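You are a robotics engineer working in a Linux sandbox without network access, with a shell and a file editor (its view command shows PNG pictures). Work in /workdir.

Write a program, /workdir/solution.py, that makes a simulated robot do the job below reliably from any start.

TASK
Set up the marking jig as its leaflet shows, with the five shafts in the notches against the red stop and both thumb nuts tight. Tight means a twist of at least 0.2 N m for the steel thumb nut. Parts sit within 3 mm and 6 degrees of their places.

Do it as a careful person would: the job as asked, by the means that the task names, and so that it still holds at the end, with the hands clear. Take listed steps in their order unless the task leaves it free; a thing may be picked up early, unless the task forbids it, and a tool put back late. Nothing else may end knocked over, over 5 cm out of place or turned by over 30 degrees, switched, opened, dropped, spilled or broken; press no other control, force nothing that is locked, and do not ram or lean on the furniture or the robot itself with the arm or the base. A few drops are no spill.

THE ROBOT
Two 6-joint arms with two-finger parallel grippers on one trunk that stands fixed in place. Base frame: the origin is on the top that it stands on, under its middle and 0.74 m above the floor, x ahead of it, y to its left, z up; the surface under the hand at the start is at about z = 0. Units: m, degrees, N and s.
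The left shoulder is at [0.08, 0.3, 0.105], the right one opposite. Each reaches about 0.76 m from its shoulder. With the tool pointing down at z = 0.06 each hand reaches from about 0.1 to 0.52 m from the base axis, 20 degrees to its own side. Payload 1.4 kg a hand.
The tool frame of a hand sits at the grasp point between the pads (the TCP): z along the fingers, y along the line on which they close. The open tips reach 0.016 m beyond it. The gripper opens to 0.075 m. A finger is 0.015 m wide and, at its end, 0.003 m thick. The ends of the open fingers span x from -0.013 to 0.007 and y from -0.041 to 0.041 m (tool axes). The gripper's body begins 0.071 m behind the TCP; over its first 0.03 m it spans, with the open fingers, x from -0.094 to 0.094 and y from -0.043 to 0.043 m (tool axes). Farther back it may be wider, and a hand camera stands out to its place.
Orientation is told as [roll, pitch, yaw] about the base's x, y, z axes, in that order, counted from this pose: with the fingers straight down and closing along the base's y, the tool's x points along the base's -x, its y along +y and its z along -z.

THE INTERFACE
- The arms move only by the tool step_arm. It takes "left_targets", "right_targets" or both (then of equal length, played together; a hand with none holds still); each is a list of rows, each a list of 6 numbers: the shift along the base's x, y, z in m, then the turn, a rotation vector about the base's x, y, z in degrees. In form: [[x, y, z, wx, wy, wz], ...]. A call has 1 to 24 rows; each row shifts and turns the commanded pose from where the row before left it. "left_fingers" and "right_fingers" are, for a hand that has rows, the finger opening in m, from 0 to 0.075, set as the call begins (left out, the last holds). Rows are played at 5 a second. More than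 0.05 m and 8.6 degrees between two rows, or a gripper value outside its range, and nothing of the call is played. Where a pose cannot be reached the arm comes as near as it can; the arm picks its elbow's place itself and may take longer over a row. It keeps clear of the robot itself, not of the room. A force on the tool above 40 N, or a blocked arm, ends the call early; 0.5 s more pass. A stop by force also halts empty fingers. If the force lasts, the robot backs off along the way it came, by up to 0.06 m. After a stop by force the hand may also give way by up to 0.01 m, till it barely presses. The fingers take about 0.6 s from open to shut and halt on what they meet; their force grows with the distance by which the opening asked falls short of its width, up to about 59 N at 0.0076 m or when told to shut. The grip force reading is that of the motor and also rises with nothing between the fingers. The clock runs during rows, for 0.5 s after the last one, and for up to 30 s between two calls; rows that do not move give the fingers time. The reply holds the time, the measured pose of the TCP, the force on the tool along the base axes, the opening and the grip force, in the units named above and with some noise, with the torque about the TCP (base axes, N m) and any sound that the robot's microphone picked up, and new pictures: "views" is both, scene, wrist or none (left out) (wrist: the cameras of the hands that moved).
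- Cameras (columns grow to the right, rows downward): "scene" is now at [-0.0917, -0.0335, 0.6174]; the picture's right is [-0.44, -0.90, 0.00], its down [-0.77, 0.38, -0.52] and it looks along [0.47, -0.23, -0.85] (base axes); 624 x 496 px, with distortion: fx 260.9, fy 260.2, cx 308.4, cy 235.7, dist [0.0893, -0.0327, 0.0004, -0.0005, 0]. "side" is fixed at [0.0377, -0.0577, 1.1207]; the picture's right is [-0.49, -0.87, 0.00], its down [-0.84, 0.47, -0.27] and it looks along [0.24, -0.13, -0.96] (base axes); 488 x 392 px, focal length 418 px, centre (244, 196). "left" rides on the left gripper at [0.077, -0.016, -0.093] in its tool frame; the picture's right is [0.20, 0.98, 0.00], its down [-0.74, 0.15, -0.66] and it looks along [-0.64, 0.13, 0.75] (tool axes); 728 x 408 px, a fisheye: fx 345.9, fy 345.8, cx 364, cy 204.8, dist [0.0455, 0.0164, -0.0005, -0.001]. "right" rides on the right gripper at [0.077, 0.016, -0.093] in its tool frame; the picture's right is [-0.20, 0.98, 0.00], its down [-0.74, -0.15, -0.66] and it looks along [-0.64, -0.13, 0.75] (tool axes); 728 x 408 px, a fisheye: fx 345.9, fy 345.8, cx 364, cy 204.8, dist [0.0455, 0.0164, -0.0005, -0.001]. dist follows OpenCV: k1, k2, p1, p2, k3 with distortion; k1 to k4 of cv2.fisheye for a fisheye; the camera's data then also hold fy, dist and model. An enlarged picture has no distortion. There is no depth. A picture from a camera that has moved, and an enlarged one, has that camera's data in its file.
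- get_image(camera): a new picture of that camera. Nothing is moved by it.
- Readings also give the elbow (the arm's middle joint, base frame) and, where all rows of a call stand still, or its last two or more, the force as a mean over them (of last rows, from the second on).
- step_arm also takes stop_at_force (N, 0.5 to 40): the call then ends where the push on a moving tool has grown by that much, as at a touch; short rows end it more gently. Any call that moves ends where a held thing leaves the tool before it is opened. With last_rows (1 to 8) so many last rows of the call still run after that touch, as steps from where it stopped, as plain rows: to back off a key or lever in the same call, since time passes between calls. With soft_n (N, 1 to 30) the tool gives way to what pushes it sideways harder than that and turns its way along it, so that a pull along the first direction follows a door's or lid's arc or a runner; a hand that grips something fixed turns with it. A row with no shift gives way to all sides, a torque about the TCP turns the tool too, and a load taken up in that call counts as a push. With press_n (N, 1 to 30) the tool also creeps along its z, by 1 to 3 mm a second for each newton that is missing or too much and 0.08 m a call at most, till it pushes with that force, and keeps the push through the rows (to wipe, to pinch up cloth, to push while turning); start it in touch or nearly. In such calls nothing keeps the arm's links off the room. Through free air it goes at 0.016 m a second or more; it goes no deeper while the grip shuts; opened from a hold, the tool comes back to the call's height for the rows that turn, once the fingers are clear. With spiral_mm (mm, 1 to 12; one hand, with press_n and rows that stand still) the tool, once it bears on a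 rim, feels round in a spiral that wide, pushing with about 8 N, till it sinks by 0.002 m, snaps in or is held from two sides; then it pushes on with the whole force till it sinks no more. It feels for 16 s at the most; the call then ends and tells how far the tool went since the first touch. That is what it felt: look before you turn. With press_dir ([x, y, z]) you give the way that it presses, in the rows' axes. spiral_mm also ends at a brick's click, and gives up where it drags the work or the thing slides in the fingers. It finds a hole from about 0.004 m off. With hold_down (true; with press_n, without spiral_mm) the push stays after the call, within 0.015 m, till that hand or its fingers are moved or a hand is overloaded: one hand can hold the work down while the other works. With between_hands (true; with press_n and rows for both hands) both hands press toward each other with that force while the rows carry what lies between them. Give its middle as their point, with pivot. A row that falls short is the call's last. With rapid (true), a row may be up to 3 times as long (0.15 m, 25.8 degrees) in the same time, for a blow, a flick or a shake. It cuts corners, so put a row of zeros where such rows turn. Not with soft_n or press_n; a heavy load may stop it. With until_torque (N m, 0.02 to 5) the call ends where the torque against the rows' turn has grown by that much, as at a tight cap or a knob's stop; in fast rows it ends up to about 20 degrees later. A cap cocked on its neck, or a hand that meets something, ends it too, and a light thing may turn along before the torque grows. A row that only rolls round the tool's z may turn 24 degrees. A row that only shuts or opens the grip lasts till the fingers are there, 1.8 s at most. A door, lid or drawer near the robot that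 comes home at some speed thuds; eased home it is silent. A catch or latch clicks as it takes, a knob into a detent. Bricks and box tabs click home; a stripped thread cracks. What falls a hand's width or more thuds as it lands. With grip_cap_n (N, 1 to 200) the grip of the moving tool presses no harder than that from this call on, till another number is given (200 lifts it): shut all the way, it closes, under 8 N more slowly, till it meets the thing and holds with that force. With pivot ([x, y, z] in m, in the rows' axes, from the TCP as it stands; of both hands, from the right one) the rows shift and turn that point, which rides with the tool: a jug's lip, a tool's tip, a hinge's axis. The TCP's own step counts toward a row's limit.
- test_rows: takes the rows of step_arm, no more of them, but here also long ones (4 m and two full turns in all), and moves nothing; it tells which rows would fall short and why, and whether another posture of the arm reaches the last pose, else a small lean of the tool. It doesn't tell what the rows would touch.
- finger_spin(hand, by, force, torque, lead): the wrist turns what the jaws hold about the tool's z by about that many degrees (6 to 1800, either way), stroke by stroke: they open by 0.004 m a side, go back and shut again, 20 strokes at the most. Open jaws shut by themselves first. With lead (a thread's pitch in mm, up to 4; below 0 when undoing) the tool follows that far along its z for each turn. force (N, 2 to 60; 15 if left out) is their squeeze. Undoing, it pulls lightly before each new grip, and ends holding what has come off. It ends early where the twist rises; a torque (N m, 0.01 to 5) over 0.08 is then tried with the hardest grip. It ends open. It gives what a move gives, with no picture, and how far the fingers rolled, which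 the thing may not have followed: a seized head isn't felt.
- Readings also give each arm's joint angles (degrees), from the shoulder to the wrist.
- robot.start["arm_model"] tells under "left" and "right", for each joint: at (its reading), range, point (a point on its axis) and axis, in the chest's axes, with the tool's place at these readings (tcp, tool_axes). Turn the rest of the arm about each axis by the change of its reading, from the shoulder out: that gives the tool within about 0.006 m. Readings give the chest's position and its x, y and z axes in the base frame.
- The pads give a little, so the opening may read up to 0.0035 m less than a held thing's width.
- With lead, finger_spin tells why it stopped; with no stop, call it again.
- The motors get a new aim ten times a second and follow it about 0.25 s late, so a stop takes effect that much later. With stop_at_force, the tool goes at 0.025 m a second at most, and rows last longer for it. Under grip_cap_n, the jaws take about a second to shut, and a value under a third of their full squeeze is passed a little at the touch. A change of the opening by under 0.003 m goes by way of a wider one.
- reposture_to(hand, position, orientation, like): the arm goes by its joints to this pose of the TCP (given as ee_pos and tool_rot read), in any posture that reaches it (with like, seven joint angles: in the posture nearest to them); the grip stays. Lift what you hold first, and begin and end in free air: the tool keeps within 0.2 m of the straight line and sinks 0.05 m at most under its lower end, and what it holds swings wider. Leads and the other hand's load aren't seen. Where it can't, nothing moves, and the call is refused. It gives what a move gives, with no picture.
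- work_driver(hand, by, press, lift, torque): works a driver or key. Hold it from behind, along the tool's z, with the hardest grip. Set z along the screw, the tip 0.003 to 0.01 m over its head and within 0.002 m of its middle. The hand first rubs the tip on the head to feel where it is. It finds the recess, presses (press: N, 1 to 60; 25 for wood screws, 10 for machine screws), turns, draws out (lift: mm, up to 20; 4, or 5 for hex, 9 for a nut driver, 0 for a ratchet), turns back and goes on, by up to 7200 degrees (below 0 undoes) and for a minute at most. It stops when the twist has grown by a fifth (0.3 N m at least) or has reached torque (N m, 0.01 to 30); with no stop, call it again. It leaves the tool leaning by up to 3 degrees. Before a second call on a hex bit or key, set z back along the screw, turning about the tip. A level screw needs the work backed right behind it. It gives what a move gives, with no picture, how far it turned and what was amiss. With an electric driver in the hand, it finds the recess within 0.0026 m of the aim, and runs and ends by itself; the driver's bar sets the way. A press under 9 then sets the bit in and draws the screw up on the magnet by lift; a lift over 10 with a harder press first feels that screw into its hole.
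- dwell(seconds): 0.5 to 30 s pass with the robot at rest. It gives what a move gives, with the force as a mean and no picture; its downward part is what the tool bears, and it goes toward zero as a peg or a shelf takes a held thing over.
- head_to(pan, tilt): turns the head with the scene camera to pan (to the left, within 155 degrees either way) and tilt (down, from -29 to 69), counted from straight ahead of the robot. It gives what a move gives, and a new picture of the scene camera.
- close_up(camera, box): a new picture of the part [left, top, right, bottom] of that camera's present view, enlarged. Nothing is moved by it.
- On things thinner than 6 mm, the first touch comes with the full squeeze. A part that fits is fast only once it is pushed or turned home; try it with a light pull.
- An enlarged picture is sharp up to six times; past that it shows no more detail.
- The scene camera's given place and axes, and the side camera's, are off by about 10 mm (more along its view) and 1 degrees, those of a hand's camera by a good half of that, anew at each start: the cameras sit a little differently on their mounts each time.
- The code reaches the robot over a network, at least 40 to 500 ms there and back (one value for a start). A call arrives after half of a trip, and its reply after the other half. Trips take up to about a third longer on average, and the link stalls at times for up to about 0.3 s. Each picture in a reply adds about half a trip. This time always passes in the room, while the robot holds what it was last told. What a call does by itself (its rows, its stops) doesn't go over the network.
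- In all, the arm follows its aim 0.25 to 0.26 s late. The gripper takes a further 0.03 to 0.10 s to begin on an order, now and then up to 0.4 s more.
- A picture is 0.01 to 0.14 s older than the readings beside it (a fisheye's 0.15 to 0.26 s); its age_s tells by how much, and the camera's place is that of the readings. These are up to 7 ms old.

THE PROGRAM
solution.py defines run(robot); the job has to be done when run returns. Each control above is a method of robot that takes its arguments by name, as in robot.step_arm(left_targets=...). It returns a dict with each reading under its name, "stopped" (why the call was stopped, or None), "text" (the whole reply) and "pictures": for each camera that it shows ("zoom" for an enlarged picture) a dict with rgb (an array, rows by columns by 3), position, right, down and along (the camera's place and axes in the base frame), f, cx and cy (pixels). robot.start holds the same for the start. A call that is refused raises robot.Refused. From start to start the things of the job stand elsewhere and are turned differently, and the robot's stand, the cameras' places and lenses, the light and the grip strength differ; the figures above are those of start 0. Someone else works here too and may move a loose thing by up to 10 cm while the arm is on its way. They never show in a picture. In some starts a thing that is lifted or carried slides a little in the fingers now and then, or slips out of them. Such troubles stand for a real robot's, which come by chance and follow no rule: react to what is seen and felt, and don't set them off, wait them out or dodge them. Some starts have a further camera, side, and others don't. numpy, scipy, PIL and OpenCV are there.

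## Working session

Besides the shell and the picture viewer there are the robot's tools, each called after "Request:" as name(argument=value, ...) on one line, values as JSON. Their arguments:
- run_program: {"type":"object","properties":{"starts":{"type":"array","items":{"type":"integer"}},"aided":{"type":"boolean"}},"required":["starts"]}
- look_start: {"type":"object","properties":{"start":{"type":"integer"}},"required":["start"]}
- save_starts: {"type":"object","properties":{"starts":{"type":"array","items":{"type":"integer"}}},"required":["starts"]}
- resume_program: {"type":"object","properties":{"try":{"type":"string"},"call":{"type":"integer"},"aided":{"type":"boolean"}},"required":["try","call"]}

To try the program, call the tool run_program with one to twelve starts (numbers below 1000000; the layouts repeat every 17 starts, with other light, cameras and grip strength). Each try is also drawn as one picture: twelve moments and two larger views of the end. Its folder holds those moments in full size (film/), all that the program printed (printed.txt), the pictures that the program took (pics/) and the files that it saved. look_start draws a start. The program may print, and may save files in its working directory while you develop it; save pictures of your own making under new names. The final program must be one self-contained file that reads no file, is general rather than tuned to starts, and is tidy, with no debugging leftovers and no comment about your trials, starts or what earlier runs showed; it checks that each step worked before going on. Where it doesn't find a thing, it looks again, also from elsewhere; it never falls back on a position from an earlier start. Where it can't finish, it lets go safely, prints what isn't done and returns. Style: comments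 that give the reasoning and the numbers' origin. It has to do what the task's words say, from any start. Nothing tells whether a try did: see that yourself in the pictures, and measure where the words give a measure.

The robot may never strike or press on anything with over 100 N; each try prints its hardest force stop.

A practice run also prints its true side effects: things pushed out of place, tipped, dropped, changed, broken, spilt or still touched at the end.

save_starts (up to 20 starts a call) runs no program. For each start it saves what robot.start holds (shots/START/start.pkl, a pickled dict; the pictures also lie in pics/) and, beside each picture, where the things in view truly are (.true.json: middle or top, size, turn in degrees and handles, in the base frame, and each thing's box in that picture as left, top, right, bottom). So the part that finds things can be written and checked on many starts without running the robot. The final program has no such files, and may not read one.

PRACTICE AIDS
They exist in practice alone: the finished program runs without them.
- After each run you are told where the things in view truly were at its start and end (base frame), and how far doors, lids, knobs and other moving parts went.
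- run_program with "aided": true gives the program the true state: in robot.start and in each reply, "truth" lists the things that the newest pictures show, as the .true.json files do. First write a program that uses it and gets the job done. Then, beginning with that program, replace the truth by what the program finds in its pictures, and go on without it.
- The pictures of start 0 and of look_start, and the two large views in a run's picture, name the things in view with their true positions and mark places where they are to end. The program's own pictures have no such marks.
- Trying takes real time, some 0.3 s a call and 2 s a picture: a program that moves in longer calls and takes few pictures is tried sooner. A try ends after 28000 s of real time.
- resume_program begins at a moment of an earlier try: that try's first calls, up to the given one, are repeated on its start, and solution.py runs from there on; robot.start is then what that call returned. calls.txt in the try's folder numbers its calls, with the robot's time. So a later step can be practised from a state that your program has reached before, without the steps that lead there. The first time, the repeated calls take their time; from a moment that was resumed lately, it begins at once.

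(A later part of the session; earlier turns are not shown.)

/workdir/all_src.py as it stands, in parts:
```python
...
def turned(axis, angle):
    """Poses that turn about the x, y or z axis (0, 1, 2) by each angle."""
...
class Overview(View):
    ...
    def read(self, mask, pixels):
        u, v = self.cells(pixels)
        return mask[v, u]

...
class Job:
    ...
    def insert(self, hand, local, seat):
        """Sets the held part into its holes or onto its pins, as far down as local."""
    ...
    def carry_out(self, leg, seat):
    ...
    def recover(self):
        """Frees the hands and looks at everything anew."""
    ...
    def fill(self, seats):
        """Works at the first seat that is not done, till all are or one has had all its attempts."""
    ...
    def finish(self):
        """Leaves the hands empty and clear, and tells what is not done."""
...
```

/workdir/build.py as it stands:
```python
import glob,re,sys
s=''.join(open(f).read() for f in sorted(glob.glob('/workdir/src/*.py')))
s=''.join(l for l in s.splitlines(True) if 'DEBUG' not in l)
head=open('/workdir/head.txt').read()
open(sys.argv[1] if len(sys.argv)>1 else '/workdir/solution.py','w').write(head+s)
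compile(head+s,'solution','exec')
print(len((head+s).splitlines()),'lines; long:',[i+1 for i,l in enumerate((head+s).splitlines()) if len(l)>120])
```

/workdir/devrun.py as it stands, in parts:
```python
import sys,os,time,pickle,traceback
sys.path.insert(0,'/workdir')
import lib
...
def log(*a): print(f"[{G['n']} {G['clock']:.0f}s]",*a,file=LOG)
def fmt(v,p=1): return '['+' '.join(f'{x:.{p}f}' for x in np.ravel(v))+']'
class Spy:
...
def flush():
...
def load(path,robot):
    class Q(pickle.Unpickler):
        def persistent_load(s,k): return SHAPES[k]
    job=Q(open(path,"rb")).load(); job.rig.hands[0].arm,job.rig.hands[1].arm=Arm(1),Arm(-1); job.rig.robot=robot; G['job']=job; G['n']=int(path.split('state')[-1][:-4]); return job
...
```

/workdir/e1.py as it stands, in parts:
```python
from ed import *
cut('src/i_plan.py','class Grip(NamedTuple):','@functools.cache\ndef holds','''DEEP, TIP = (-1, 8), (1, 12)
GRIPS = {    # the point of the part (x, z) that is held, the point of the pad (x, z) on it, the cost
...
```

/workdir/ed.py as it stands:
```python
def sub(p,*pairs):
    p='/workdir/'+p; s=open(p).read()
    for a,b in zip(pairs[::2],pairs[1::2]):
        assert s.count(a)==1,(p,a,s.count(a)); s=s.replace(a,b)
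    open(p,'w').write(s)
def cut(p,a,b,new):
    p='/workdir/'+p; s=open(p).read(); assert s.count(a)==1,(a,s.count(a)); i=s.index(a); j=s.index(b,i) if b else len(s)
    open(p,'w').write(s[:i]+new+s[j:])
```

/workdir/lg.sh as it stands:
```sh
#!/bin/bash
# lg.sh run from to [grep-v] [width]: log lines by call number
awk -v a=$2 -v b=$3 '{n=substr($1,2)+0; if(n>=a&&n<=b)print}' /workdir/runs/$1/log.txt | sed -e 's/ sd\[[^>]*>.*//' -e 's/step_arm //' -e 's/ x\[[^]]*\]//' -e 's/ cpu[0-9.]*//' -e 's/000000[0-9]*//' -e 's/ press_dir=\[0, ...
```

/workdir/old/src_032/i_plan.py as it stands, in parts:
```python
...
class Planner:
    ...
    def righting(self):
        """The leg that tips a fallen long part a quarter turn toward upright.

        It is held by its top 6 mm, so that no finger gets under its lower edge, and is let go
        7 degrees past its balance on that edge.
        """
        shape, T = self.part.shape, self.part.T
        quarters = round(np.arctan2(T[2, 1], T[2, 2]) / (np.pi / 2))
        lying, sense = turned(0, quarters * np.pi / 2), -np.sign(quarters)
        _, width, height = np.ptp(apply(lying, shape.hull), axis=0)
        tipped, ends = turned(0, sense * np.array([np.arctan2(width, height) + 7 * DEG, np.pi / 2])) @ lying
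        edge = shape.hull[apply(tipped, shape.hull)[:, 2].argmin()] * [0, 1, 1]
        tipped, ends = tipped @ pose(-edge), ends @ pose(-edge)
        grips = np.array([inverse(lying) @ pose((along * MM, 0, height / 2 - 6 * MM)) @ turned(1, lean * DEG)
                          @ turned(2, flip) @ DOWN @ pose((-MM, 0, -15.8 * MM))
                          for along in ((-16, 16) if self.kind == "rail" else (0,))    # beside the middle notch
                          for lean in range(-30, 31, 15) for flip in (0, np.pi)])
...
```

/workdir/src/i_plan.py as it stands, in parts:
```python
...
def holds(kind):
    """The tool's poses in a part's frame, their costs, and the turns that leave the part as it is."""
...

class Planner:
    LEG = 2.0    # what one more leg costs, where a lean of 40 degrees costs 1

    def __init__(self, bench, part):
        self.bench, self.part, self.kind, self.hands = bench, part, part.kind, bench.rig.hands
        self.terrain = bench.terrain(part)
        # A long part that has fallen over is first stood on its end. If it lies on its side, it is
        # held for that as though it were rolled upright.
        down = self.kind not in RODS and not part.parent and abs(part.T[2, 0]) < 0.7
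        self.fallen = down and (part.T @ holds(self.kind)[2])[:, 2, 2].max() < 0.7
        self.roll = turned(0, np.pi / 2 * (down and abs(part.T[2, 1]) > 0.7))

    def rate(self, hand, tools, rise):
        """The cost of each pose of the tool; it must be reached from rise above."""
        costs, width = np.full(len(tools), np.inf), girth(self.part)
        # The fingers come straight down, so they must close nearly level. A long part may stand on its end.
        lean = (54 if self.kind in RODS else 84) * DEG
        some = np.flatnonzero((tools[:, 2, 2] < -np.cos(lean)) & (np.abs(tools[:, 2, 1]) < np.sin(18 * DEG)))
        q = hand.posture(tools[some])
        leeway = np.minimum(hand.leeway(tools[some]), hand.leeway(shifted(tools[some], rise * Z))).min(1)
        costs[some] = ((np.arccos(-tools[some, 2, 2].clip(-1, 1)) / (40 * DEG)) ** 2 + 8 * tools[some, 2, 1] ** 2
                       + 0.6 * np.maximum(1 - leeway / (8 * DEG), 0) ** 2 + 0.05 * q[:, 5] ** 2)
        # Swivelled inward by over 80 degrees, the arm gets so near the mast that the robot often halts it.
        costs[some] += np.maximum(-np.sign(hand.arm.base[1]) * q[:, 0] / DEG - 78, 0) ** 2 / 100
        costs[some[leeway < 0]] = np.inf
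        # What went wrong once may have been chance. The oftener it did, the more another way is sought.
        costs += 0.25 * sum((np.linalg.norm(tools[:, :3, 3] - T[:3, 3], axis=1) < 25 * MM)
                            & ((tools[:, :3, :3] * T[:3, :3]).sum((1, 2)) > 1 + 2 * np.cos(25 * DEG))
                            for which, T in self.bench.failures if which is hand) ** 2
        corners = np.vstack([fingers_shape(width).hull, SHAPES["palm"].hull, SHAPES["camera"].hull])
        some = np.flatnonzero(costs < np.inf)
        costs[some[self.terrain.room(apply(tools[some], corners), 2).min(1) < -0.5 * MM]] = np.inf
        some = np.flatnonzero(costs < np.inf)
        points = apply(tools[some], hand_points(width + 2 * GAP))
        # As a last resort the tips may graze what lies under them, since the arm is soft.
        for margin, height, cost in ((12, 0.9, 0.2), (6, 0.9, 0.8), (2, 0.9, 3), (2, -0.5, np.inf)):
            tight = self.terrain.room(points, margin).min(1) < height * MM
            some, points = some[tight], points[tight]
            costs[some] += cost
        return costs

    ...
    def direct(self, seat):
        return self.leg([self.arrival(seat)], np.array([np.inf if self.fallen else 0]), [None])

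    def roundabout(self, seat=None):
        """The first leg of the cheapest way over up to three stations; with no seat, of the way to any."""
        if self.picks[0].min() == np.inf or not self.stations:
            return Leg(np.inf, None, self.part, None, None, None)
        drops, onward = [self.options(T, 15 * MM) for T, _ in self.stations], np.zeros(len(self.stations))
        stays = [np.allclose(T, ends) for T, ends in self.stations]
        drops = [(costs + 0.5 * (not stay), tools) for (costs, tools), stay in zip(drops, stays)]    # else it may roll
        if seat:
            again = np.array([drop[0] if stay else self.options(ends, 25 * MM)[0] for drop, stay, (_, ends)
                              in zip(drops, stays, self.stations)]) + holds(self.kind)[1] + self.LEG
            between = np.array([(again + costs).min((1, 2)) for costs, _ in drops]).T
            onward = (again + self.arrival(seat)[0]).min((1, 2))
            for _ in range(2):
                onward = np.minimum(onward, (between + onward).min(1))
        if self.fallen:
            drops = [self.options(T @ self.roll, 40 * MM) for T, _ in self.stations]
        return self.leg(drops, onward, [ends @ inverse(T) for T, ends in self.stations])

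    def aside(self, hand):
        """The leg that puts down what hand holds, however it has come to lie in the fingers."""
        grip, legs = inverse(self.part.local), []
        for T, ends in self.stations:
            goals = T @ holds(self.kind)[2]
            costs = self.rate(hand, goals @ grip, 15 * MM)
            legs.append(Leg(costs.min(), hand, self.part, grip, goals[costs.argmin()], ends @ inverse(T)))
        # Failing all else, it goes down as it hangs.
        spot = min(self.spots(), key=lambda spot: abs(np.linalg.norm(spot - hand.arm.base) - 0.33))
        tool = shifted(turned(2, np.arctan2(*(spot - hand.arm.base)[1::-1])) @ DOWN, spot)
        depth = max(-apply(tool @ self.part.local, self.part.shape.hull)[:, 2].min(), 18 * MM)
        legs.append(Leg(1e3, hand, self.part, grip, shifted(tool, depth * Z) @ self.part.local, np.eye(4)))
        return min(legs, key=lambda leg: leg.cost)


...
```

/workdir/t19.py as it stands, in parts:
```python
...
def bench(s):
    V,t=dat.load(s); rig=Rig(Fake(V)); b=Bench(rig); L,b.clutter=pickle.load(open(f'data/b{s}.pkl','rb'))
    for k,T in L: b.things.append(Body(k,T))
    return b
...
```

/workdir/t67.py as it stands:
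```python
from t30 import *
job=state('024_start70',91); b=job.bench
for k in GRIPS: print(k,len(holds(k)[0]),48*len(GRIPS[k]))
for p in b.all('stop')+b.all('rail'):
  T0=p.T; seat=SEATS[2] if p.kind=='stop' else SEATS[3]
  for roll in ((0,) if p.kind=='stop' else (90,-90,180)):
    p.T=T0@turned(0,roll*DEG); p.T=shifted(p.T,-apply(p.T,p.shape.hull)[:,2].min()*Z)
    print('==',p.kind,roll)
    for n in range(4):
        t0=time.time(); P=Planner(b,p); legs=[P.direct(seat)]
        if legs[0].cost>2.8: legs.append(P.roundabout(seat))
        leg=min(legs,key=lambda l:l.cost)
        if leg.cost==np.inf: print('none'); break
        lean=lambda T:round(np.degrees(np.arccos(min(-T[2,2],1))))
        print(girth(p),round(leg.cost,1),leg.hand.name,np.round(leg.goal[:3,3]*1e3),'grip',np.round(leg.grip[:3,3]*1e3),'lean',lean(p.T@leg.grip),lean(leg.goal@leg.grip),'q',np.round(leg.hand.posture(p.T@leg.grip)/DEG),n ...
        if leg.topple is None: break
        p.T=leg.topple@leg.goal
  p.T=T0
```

```bash
cd /workdir; python3 - <<'E'
from ed import *
cut('src/i_plan.py','        # A long part that has fallen over is first','    def rate(self','''        # A long part that has fallen over is first stood on its end. If it lies on its side, it is
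        # held for that as though it were rolled upright.
        upright = (part.T @ holds(self.kind)[2])[:, 2, 2].max() > 0.7
        self.fallen = not (upright or self.kind in RODS or part.parent)
        self.sideways = self.fallen and abs(part.T[2, 1]) > 0.7
        self.roll = turned(0, np.pi / 2 * self.sideways)

''')
sub('src/i_plan.py','np.array([np.inf if self.fallen else 0])','np.array([np.inf if self.sideways else 0])',
'''        if self.fallen:
            drops''','''        if self.sideways:
            drops''')
E
OMP_NUM_THREADS=1 python3 t67.py | tail -22
cat > solution.py <<'E'
import sys; sys.path.insert(0,'/workdir')
from devrun import *
Job.ATTEMPTS=6
def run(robot):
    job=load('/workdir/runs/024_start70/state91.pkl',Spy(robot))
    try:
        if not job.fill(SEATS[:3]): return
        # a rail is tipped over on purpose, to be set right again
        import lib
        for sense in (1,):
            if job.bench.stale: job.recover()
            p=[t for t in job.bench.all('rail') if not t.seat][0]
            log('KNOCK',sense)
            code=open('/workdir/old/src_032/i_plan.py').read()
            body=code[code.index('class Planner'):code.index('    def aside')].replace('-np.sign(quarters)',str(sense))
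            ns={}; exec(body,lib.__dict__,ns)
            leg=ns['Planner'](job.bench,p).righting()
            job.surveyed=True
            try: job.carry_out(leg,SEATS[3])
            except Trouble as e: log('TROUBLE',e)
            job.bench.stale=True
            job.recover()
            for t in job.bench.all('rail'): log('RAIL',fmt(t.at*1e3),fmt(t.T[2,:3],2))
        job.fill(SEATS[:5]); job.finish(); flush()
    except Exception:
        log(traceback.format_exc()); print(traceback.format_exc()[-600:])
E
```

```text
15 3.1 left [ 370. -161.   30.] grip [-6.  0. -9.] lean 52 38 q [-40.  28. 104.  72. -49.  63.] [-49.  42.  70.  37. -25. -31.] ends [ 0.  0. -1.] 1.6
== rail 90
22 12.9 right [ 260. -470.   90.] grip [3. 8. 0.] lean 30 60 q [ 73.   6. 138.  59. -19.  34.] [-62. -30. 148.  24.  50.  42.] ends [ 1. -0. -0.] 2.3
16 8.3 right [170.  90.  90.] grip [39.  0. -4.] lean 15 15 q [-35.  -5. 108.  68. -12. -57.] [ 75.  29.  67.  69.  -3. -17.] ends [ 1. -0. -0.] 1.4
16 4.4 left [ 336. -160.   27.] grip [20.  0. 10.] lean 68 23 q [ -9.  11. 137.  72. -61.  50.] [-54.  46.  60.  55. -14. -31.] ends [-0.  0.  1.] 1.4
== rail -90
22 9.7 right [170.  90.  90.] grip [-4. -9.  0.] lean 38 53 q [-12.   3. 147.  55.  29. -50.] [59. 32. 77. 73. 53. 90.] ends [-1. -0. -0.] 1.9
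16 4.4 left [ 336. -160.   27.] grip [-20.  -0.  10.] lean 68 23 q [ -9.  11. 137.  72. -61.  50.] [-54.  46.  60.  55. -14. -31.] ends [ 0. -0.  1.] 1.3
== rail 180
16 9.0 right [170.  90.  90.] grip [-4. -0. -7.] lean 38 53 q [-12.   3. 147.  55.  29. -50.] [ 79.  -0. 125.   3. -14. -16.] ends [-1.  0. -0.] 1.4
16 4.4 left [ 336. -160.   27.] grip [-20.   0.  10.] lean 68 23 q [ -9.  11. 137.  72. -61.  50.] [-54.  46.  60.  55. -14. -31.] ends [ 0. -0.  1.] 1.4
== rail 90
22 13.3 right [ 280. -390.   90.] grip [-2.  8.  0.] lean 23 67 q [-60.  25. 108.  68.   6. -20.] [ 18. -30. 151.  31. -64. -63.] ends [-1.  0. -0.] 2.0
16 8.3 right [170. -20.  90.] grip [-40.   0.  -3.] lean 7 7 q [-14.  -5. 108.  71.   5.  41.] [ 68.  11.  90.  70.  -0. -11.] ends [-1. -0. -0.] 1.0
16 4.5 left [ 336. -160.   27.] grip [-20.  -0.  10.] lean 68 23 q [-35.   4. 141.  20. -67. 110.] [-54.  46.  60.  55. -14. -31.] ends [ 0. -0.  1.] 1.1
== rail -90
22 10.4 right [180. -80.  90.] grip [ -2. -10.   0.] lean 23 67 q [-60.  25. 108.  68.   6. -20.] [ 28.  -3. 131.  59.  68.  93.] ends [-1. -0.  0.] 2.0
16 5.8 left [170. 100.  11.] grip [-22.   0.   8.] lean 52 37 q [-45.  34.  88.  76. -51.  71.] [-34. -14. 144.  47. -38. -81.] ends [-0.  0.  1.] 1.1
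16 0.1 right [ 336. -160.   27.] grip [1. 0. 8.] lean 0 0 q [ 74.  49.  59.  71.   1. -17.] [ 35.  20. 103.  57.   1.  50.] ends [ 0. -0.  1.] 0.1
== rail 180
16 9.6 right [170.  90.  90.] grip [-2.  0. -8.] lean 23 67 q [-60.  25. 108.  69.   6. -20.] [ 82.  -4. 141. -25. -19. -13.] ends [-1. -0.  0.] 1.1
16 4.4 left [ 336. -160.   27.] grip [-20.   0.  10.] lean 67 23 q [ -9.  11. 137.  72. -61.  50.] [-54.  46.  60.  55. -14. -31.] ends [ 0. -0.  1.] 0.9
```

Request:
resume_program(try="024_start70", call=91, aided=true)

```text
start 70: the program ran to its end; ended at 391 s after 132 calls; force stops 0; side effects: none; picture: runs/033_start70/film.png
truly, at the start (base frame, m): jig plate middle [0.325, -0.14, 0.033], turned -90.0 degrees; locating dowel middle [0.392, 0.163, 0.021], turned -90.0 degrees; brass sleeve middle [0.456, -0.085, 0.016], turned -23.0 degrees; notched rail middle [0.177, -0.208, 0.011], turned 115.0 degrees; locating dowel middle [0.448, 0.163, 0.021], turned -90.0 degrees; brass sleeve middle [0.509, 0.218, 0.016], turned 93.0 degrees; notched rail middle [0.201, -0.474, 0.011], turned 103.0 degrees; red stop middle [0.435, -0.396, 0.014], turned 110.0 degrees; clamp bar middle [0.441, -0.14, 0.006], turned 99.0 degrees; steel shaft middle [0.089, 0.067, 0.006], turned -1.0 degrees; steel shaft middle [0.182, 0.238, 0.006], turned -93.0 degrees; steel shaft middle [0.293, 0.1, 0.02], turned -95.0 degrees; steel shaft middle [0.29, 0.068, 0.02], turned -95.0 degrees; steel shaft middle [0.287, 0.036, 0.02], turned -95.0 degrees; steel thumb nut middle [0.381, 0.039, 0.024], turned 57.0 degrees; steel thumb nut middle [0.488, -0.029, 0.01], turned 55.0 degrees
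truly, at the end (base frame, m): jig plate middle [0.325, -0.14, 0.033], turned -90.0 degrees; locating dowel middle [0.378, -0.185, 0.022], turned -109.0 degrees; brass sleeve middle [0.456, -0.085, 0.016], turned -23.0 degrees; notched rail middle [0.296, -0.14, 0.027], turned 90.0 degrees; locating dowel middle [0.378, -0.095, 0.022], turned -101.0 degrees; brass sleeve middle [0.509, 0.218, 0.016], turned 93.0 degrees; notched rail middle [0.344, -0.14, 0.027], turned -90.0 degrees; red stop middle [0.378, -0.14, 0.03], turned 90.0 degrees; clamp bar middle [0.441, -0.14, 0.006], turned 99.0 degrees; steel shaft middle [0.089, 0.067, 0.006], turned -1.0 degrees; steel shaft middle [0.182, 0.238, 0.006], turned -93.0 degrees; steel shaft middle [0.293, 0.1, 0.02], turned -95.0 degrees; steel shaft middle [0.29, 0.068, 0.02], turned -95.0 degrees; steel shaft middle [0.287, 0.036, 0.02], turned -95.0 degrees; steel thumb nut middle [0.381, 0.04, 0.024], turned 56.0 degrees; steel thumb nut middle [0.488, -0.029, 0.01], turned 55.0 degrees
Not done: 2 x sleeve.
Not done: 5 x shaft.
Not done: 1 x bar.
Not done: 2 x nut.
```

```bash
cd /workdir; grep -E 'LEG|TROUBLE|KNOCK|RAIL' runs/033_start70/log.txt | cut -c1-200; ./lg.sh 033_start70 100 122 'orient\|see [a-z]* s' 220; python3 build.py; tail -3 solution.py
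```

```text
[91 0s] LEG stop right cost12.1 last=False from[414 -308 7] tilt30 to[170 -20 80] tilt60 grip[-5 9 -0] cpu3
[111 188s] LEG stop left cost3.1 last=True from[171 -18 79] tilt52 to[370 -160 30] tilt38 grip[-6 0 -9] cpu8
[139 239s] KNOCK 1
[139 239s] LEG rail right cost4.9 last=False from[168 -224 11] tilt0 to[279 -481 14] tilt43 grip[17 0 21] cpu15
[160 281s] TROUBLE the things under the hand are not as they were
[160 281s] TROUBLE the things under the hand are not as they were
[173 291s] RAIL [185.8 -491.4 10.9] [0.00 0.01 1.00]
[173 291s] RAIL [291.9 -473.2 10.9] [0.00 -0.00 1.00]
[173 291s] LEG rail right cost0.4 last=True from[186 -491 11] tilt0 to[336 -160 27] tilt0 grip[1 0 8] cpu36
[196 346s] LEG rail right cost0.1 last=True from[292 -473 11] tilt0 to[288 -159 27] tilt0 grip[1 -0 8] cpu41
[100] . f=0.0 r3 ->[420.0 -285.0 17.4][2.7 -30.8 2.5] F[-2 -0 7] M[0.02 0.53 0.05] w27.5 
[101] .  r7[2.6 -0.1 35.5 0.0 -0.8 -0.0] ->[417.5 -284.6 33.2][2.5 -29.4 2.6] F[0 -1 -2] M[0.03 -0.03 0.00] w27.5 
[102] .  r2[2.5 -0.1 8.7 0.3 -1.3 0.1] ->[419.9 -284.8 42.3][2.4 -30.7 2.9] F[-2 0 -3] M[-0.01 -0.08 0.00] w27.5 
[103] see stop* s0.92 n212 z2.6 off[0.9 0.1 1.2 0.0 -0.1 -0.1]
[103] SET_DOWN
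[103] look tool[408.6 -307.4 42.2] held[0.4 -0.1 12.8] z[0.00 -1.00 -0.00] stop@plate[145.3 100.8 30.8] z[0.991 0.130 0.006] TRUE[145.0 100.0 31.0] tilt90
[104] .  r24[-238.2 272.1 137.5 50.8 92.8 -26.5] ->[188.9 -14.6 182.7][-5.1 56.7 -65.6] F[2 -0 0] M[-0.09 0.00 0.05] w27.5 
[105] .  r3[-0.6 0.1 -46.6 -0.0 -0.0 -0.0] ->[188.7 -14.7 136.2][-5.3 56.6 -65.8] F[1 0 -1] M[-0.06 0.00 0.04] w27.5 
[106] see stop* s0.96 n213 z0.5 off[-0.0 -0.0 -0.2 -0.0 -0.1 -0.0]
[106] look tool[183.1 -31.5 132.9] held[0.2 -0.1 12.9] z[0.00 -1.00 -0.00] stop@plate[-133.8 -143.0 125.9] z[0.515 -0.857 -0.002] TRUE[-133.0 -142.0 127.0] tilt90
[107] .  r5[-9.0 1.4 -39.3 3.7 2.4 0.5] ->[180.1 -13.2 95.9][-6.2 60.5 -66.1] F[-1 0 -2] M[-0.02 -0.01 -0.01] w27.5 
[108] .  r3[-0.2 0.0 -13.9 -0.0 0.0 0.0] ->[180.0 -11.9 88.7][-5.5 61.5 -65.4] F[1 -1 2] M[-0.14 -0.02 0.02] w27.5 
[108] LET_GO
[109] . f=0.0325 r3 ->[180.0 -11.3 87.7][-6.1 62.3 -66.1] F[1 0 0] M[-0.05 -0.05 0.02] w32.4 
[110] .  r3[0.6 -0.6 34.8 -0.0 0.1 -0.2] ->[179.1 -12.3 119.5][-7.1 62.2 -67.1] F[-0 1 -0] M[-0.02 0.00 0.00] w32.4 
[111] SAVED leg
[111] LEG stop left cost3.1 last=True from[171 -18 79] tilt52 to[370 -160 30] tilt38 grip[-6 0 -9]
[111] look tool[173.8 -28.4 116.4] stop@plate[-137.6 -150.0 79.4] z[0.516 -0.856 -0.014] TRUE[-138.0 -151.0 80.0] tilt90
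[112] .  r24[136.8 -245.9 65.4 -74.1 -66.8 23.3] ->[316.7 -256.7 188.3][10.3 -28.2 -14.8] F[3 2 2] M[-0.08 0.08 -0.09] w32.4 
[113] .  r14[-69.4 -42.5 325.7 -9.5 -80.5 9.6] ->[248.7 -298.7 512.3][178.4 -70.7 -178.4] F[1 -1 -4] M[0.08 -0.09 0.03] w32.4 
[114] . f=0.025 l12[69.2 -0.9 -329.4 -0.3 80.7 -1.1] ->[317.9 300.8 181.0][0.1 -29.8 0.1] F[2 -1 3] M[0.07 0.10 0.07] w24.6 
[115] . f=0.025 l18[-133.2 -297.5 -10.3 -23.8 84.3 5.0] ->[185.3 3.8 170.1][-2.5 52.4 31.2] F[-6 2 -1] M[-0.06 -0.14 0.01] w24.6 
[116] look tool[180.3 -13.8 165.5] stop@plate[-137.2 -151.6 79.7] z[0.504 -0.864 0.003] TRUE[-138.0 -151.0 80.0] tilt90
[117] .  l3[-6.0 -1.1 -56.3 2.9 3.8 -1.4] ->[179.5 1.6 115.6][5.0 54.0 35.6] F[1 0 1] M[0.00 -0.01 0.01] w24.6 
[118] PICK
[118] look tool[175.9 -14.4 110.5] stop@plate[-137.7 -152.4 79.3] z[0.513 -0.858 0.002] TRUE[-138.0 -151.0 80.0] tilt90
[119] .  l4[-0.5 0.4 -26.3 0.1 0.0 1.0] ->[177.5 2.2 88.7][5.7 53.8 37.0] F[-0 0 1] M[0.04 0.00 -0.01] w24.6 
[120] .  l2[1.2 -0.6 0.7 -0.7 -0.5 -0.1] ->[178.1 2.0 88.3][4.9 53.9 36.3] F[-1 -0 -0] M[0.00 0.01 0.00] w24.6 
[121] . f=0.0 l3 ->[178.2 2.0 88.6][4.7 54.0 36.1] F[-1 0 0] M[0.03 0.00 -0.01] w14.5 
[122] .  l7[0.1 0.6 31.8 -0.1 -0.2 -0.1] ->[179.6 2.7 111.0][4.7 53.3 35.6] F[1 1 -2] M[-0.02 0.00 0.06] w14.5 
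2382 lines; long: []
    job = Job(robot)
    job.work()
    job.finish()
```

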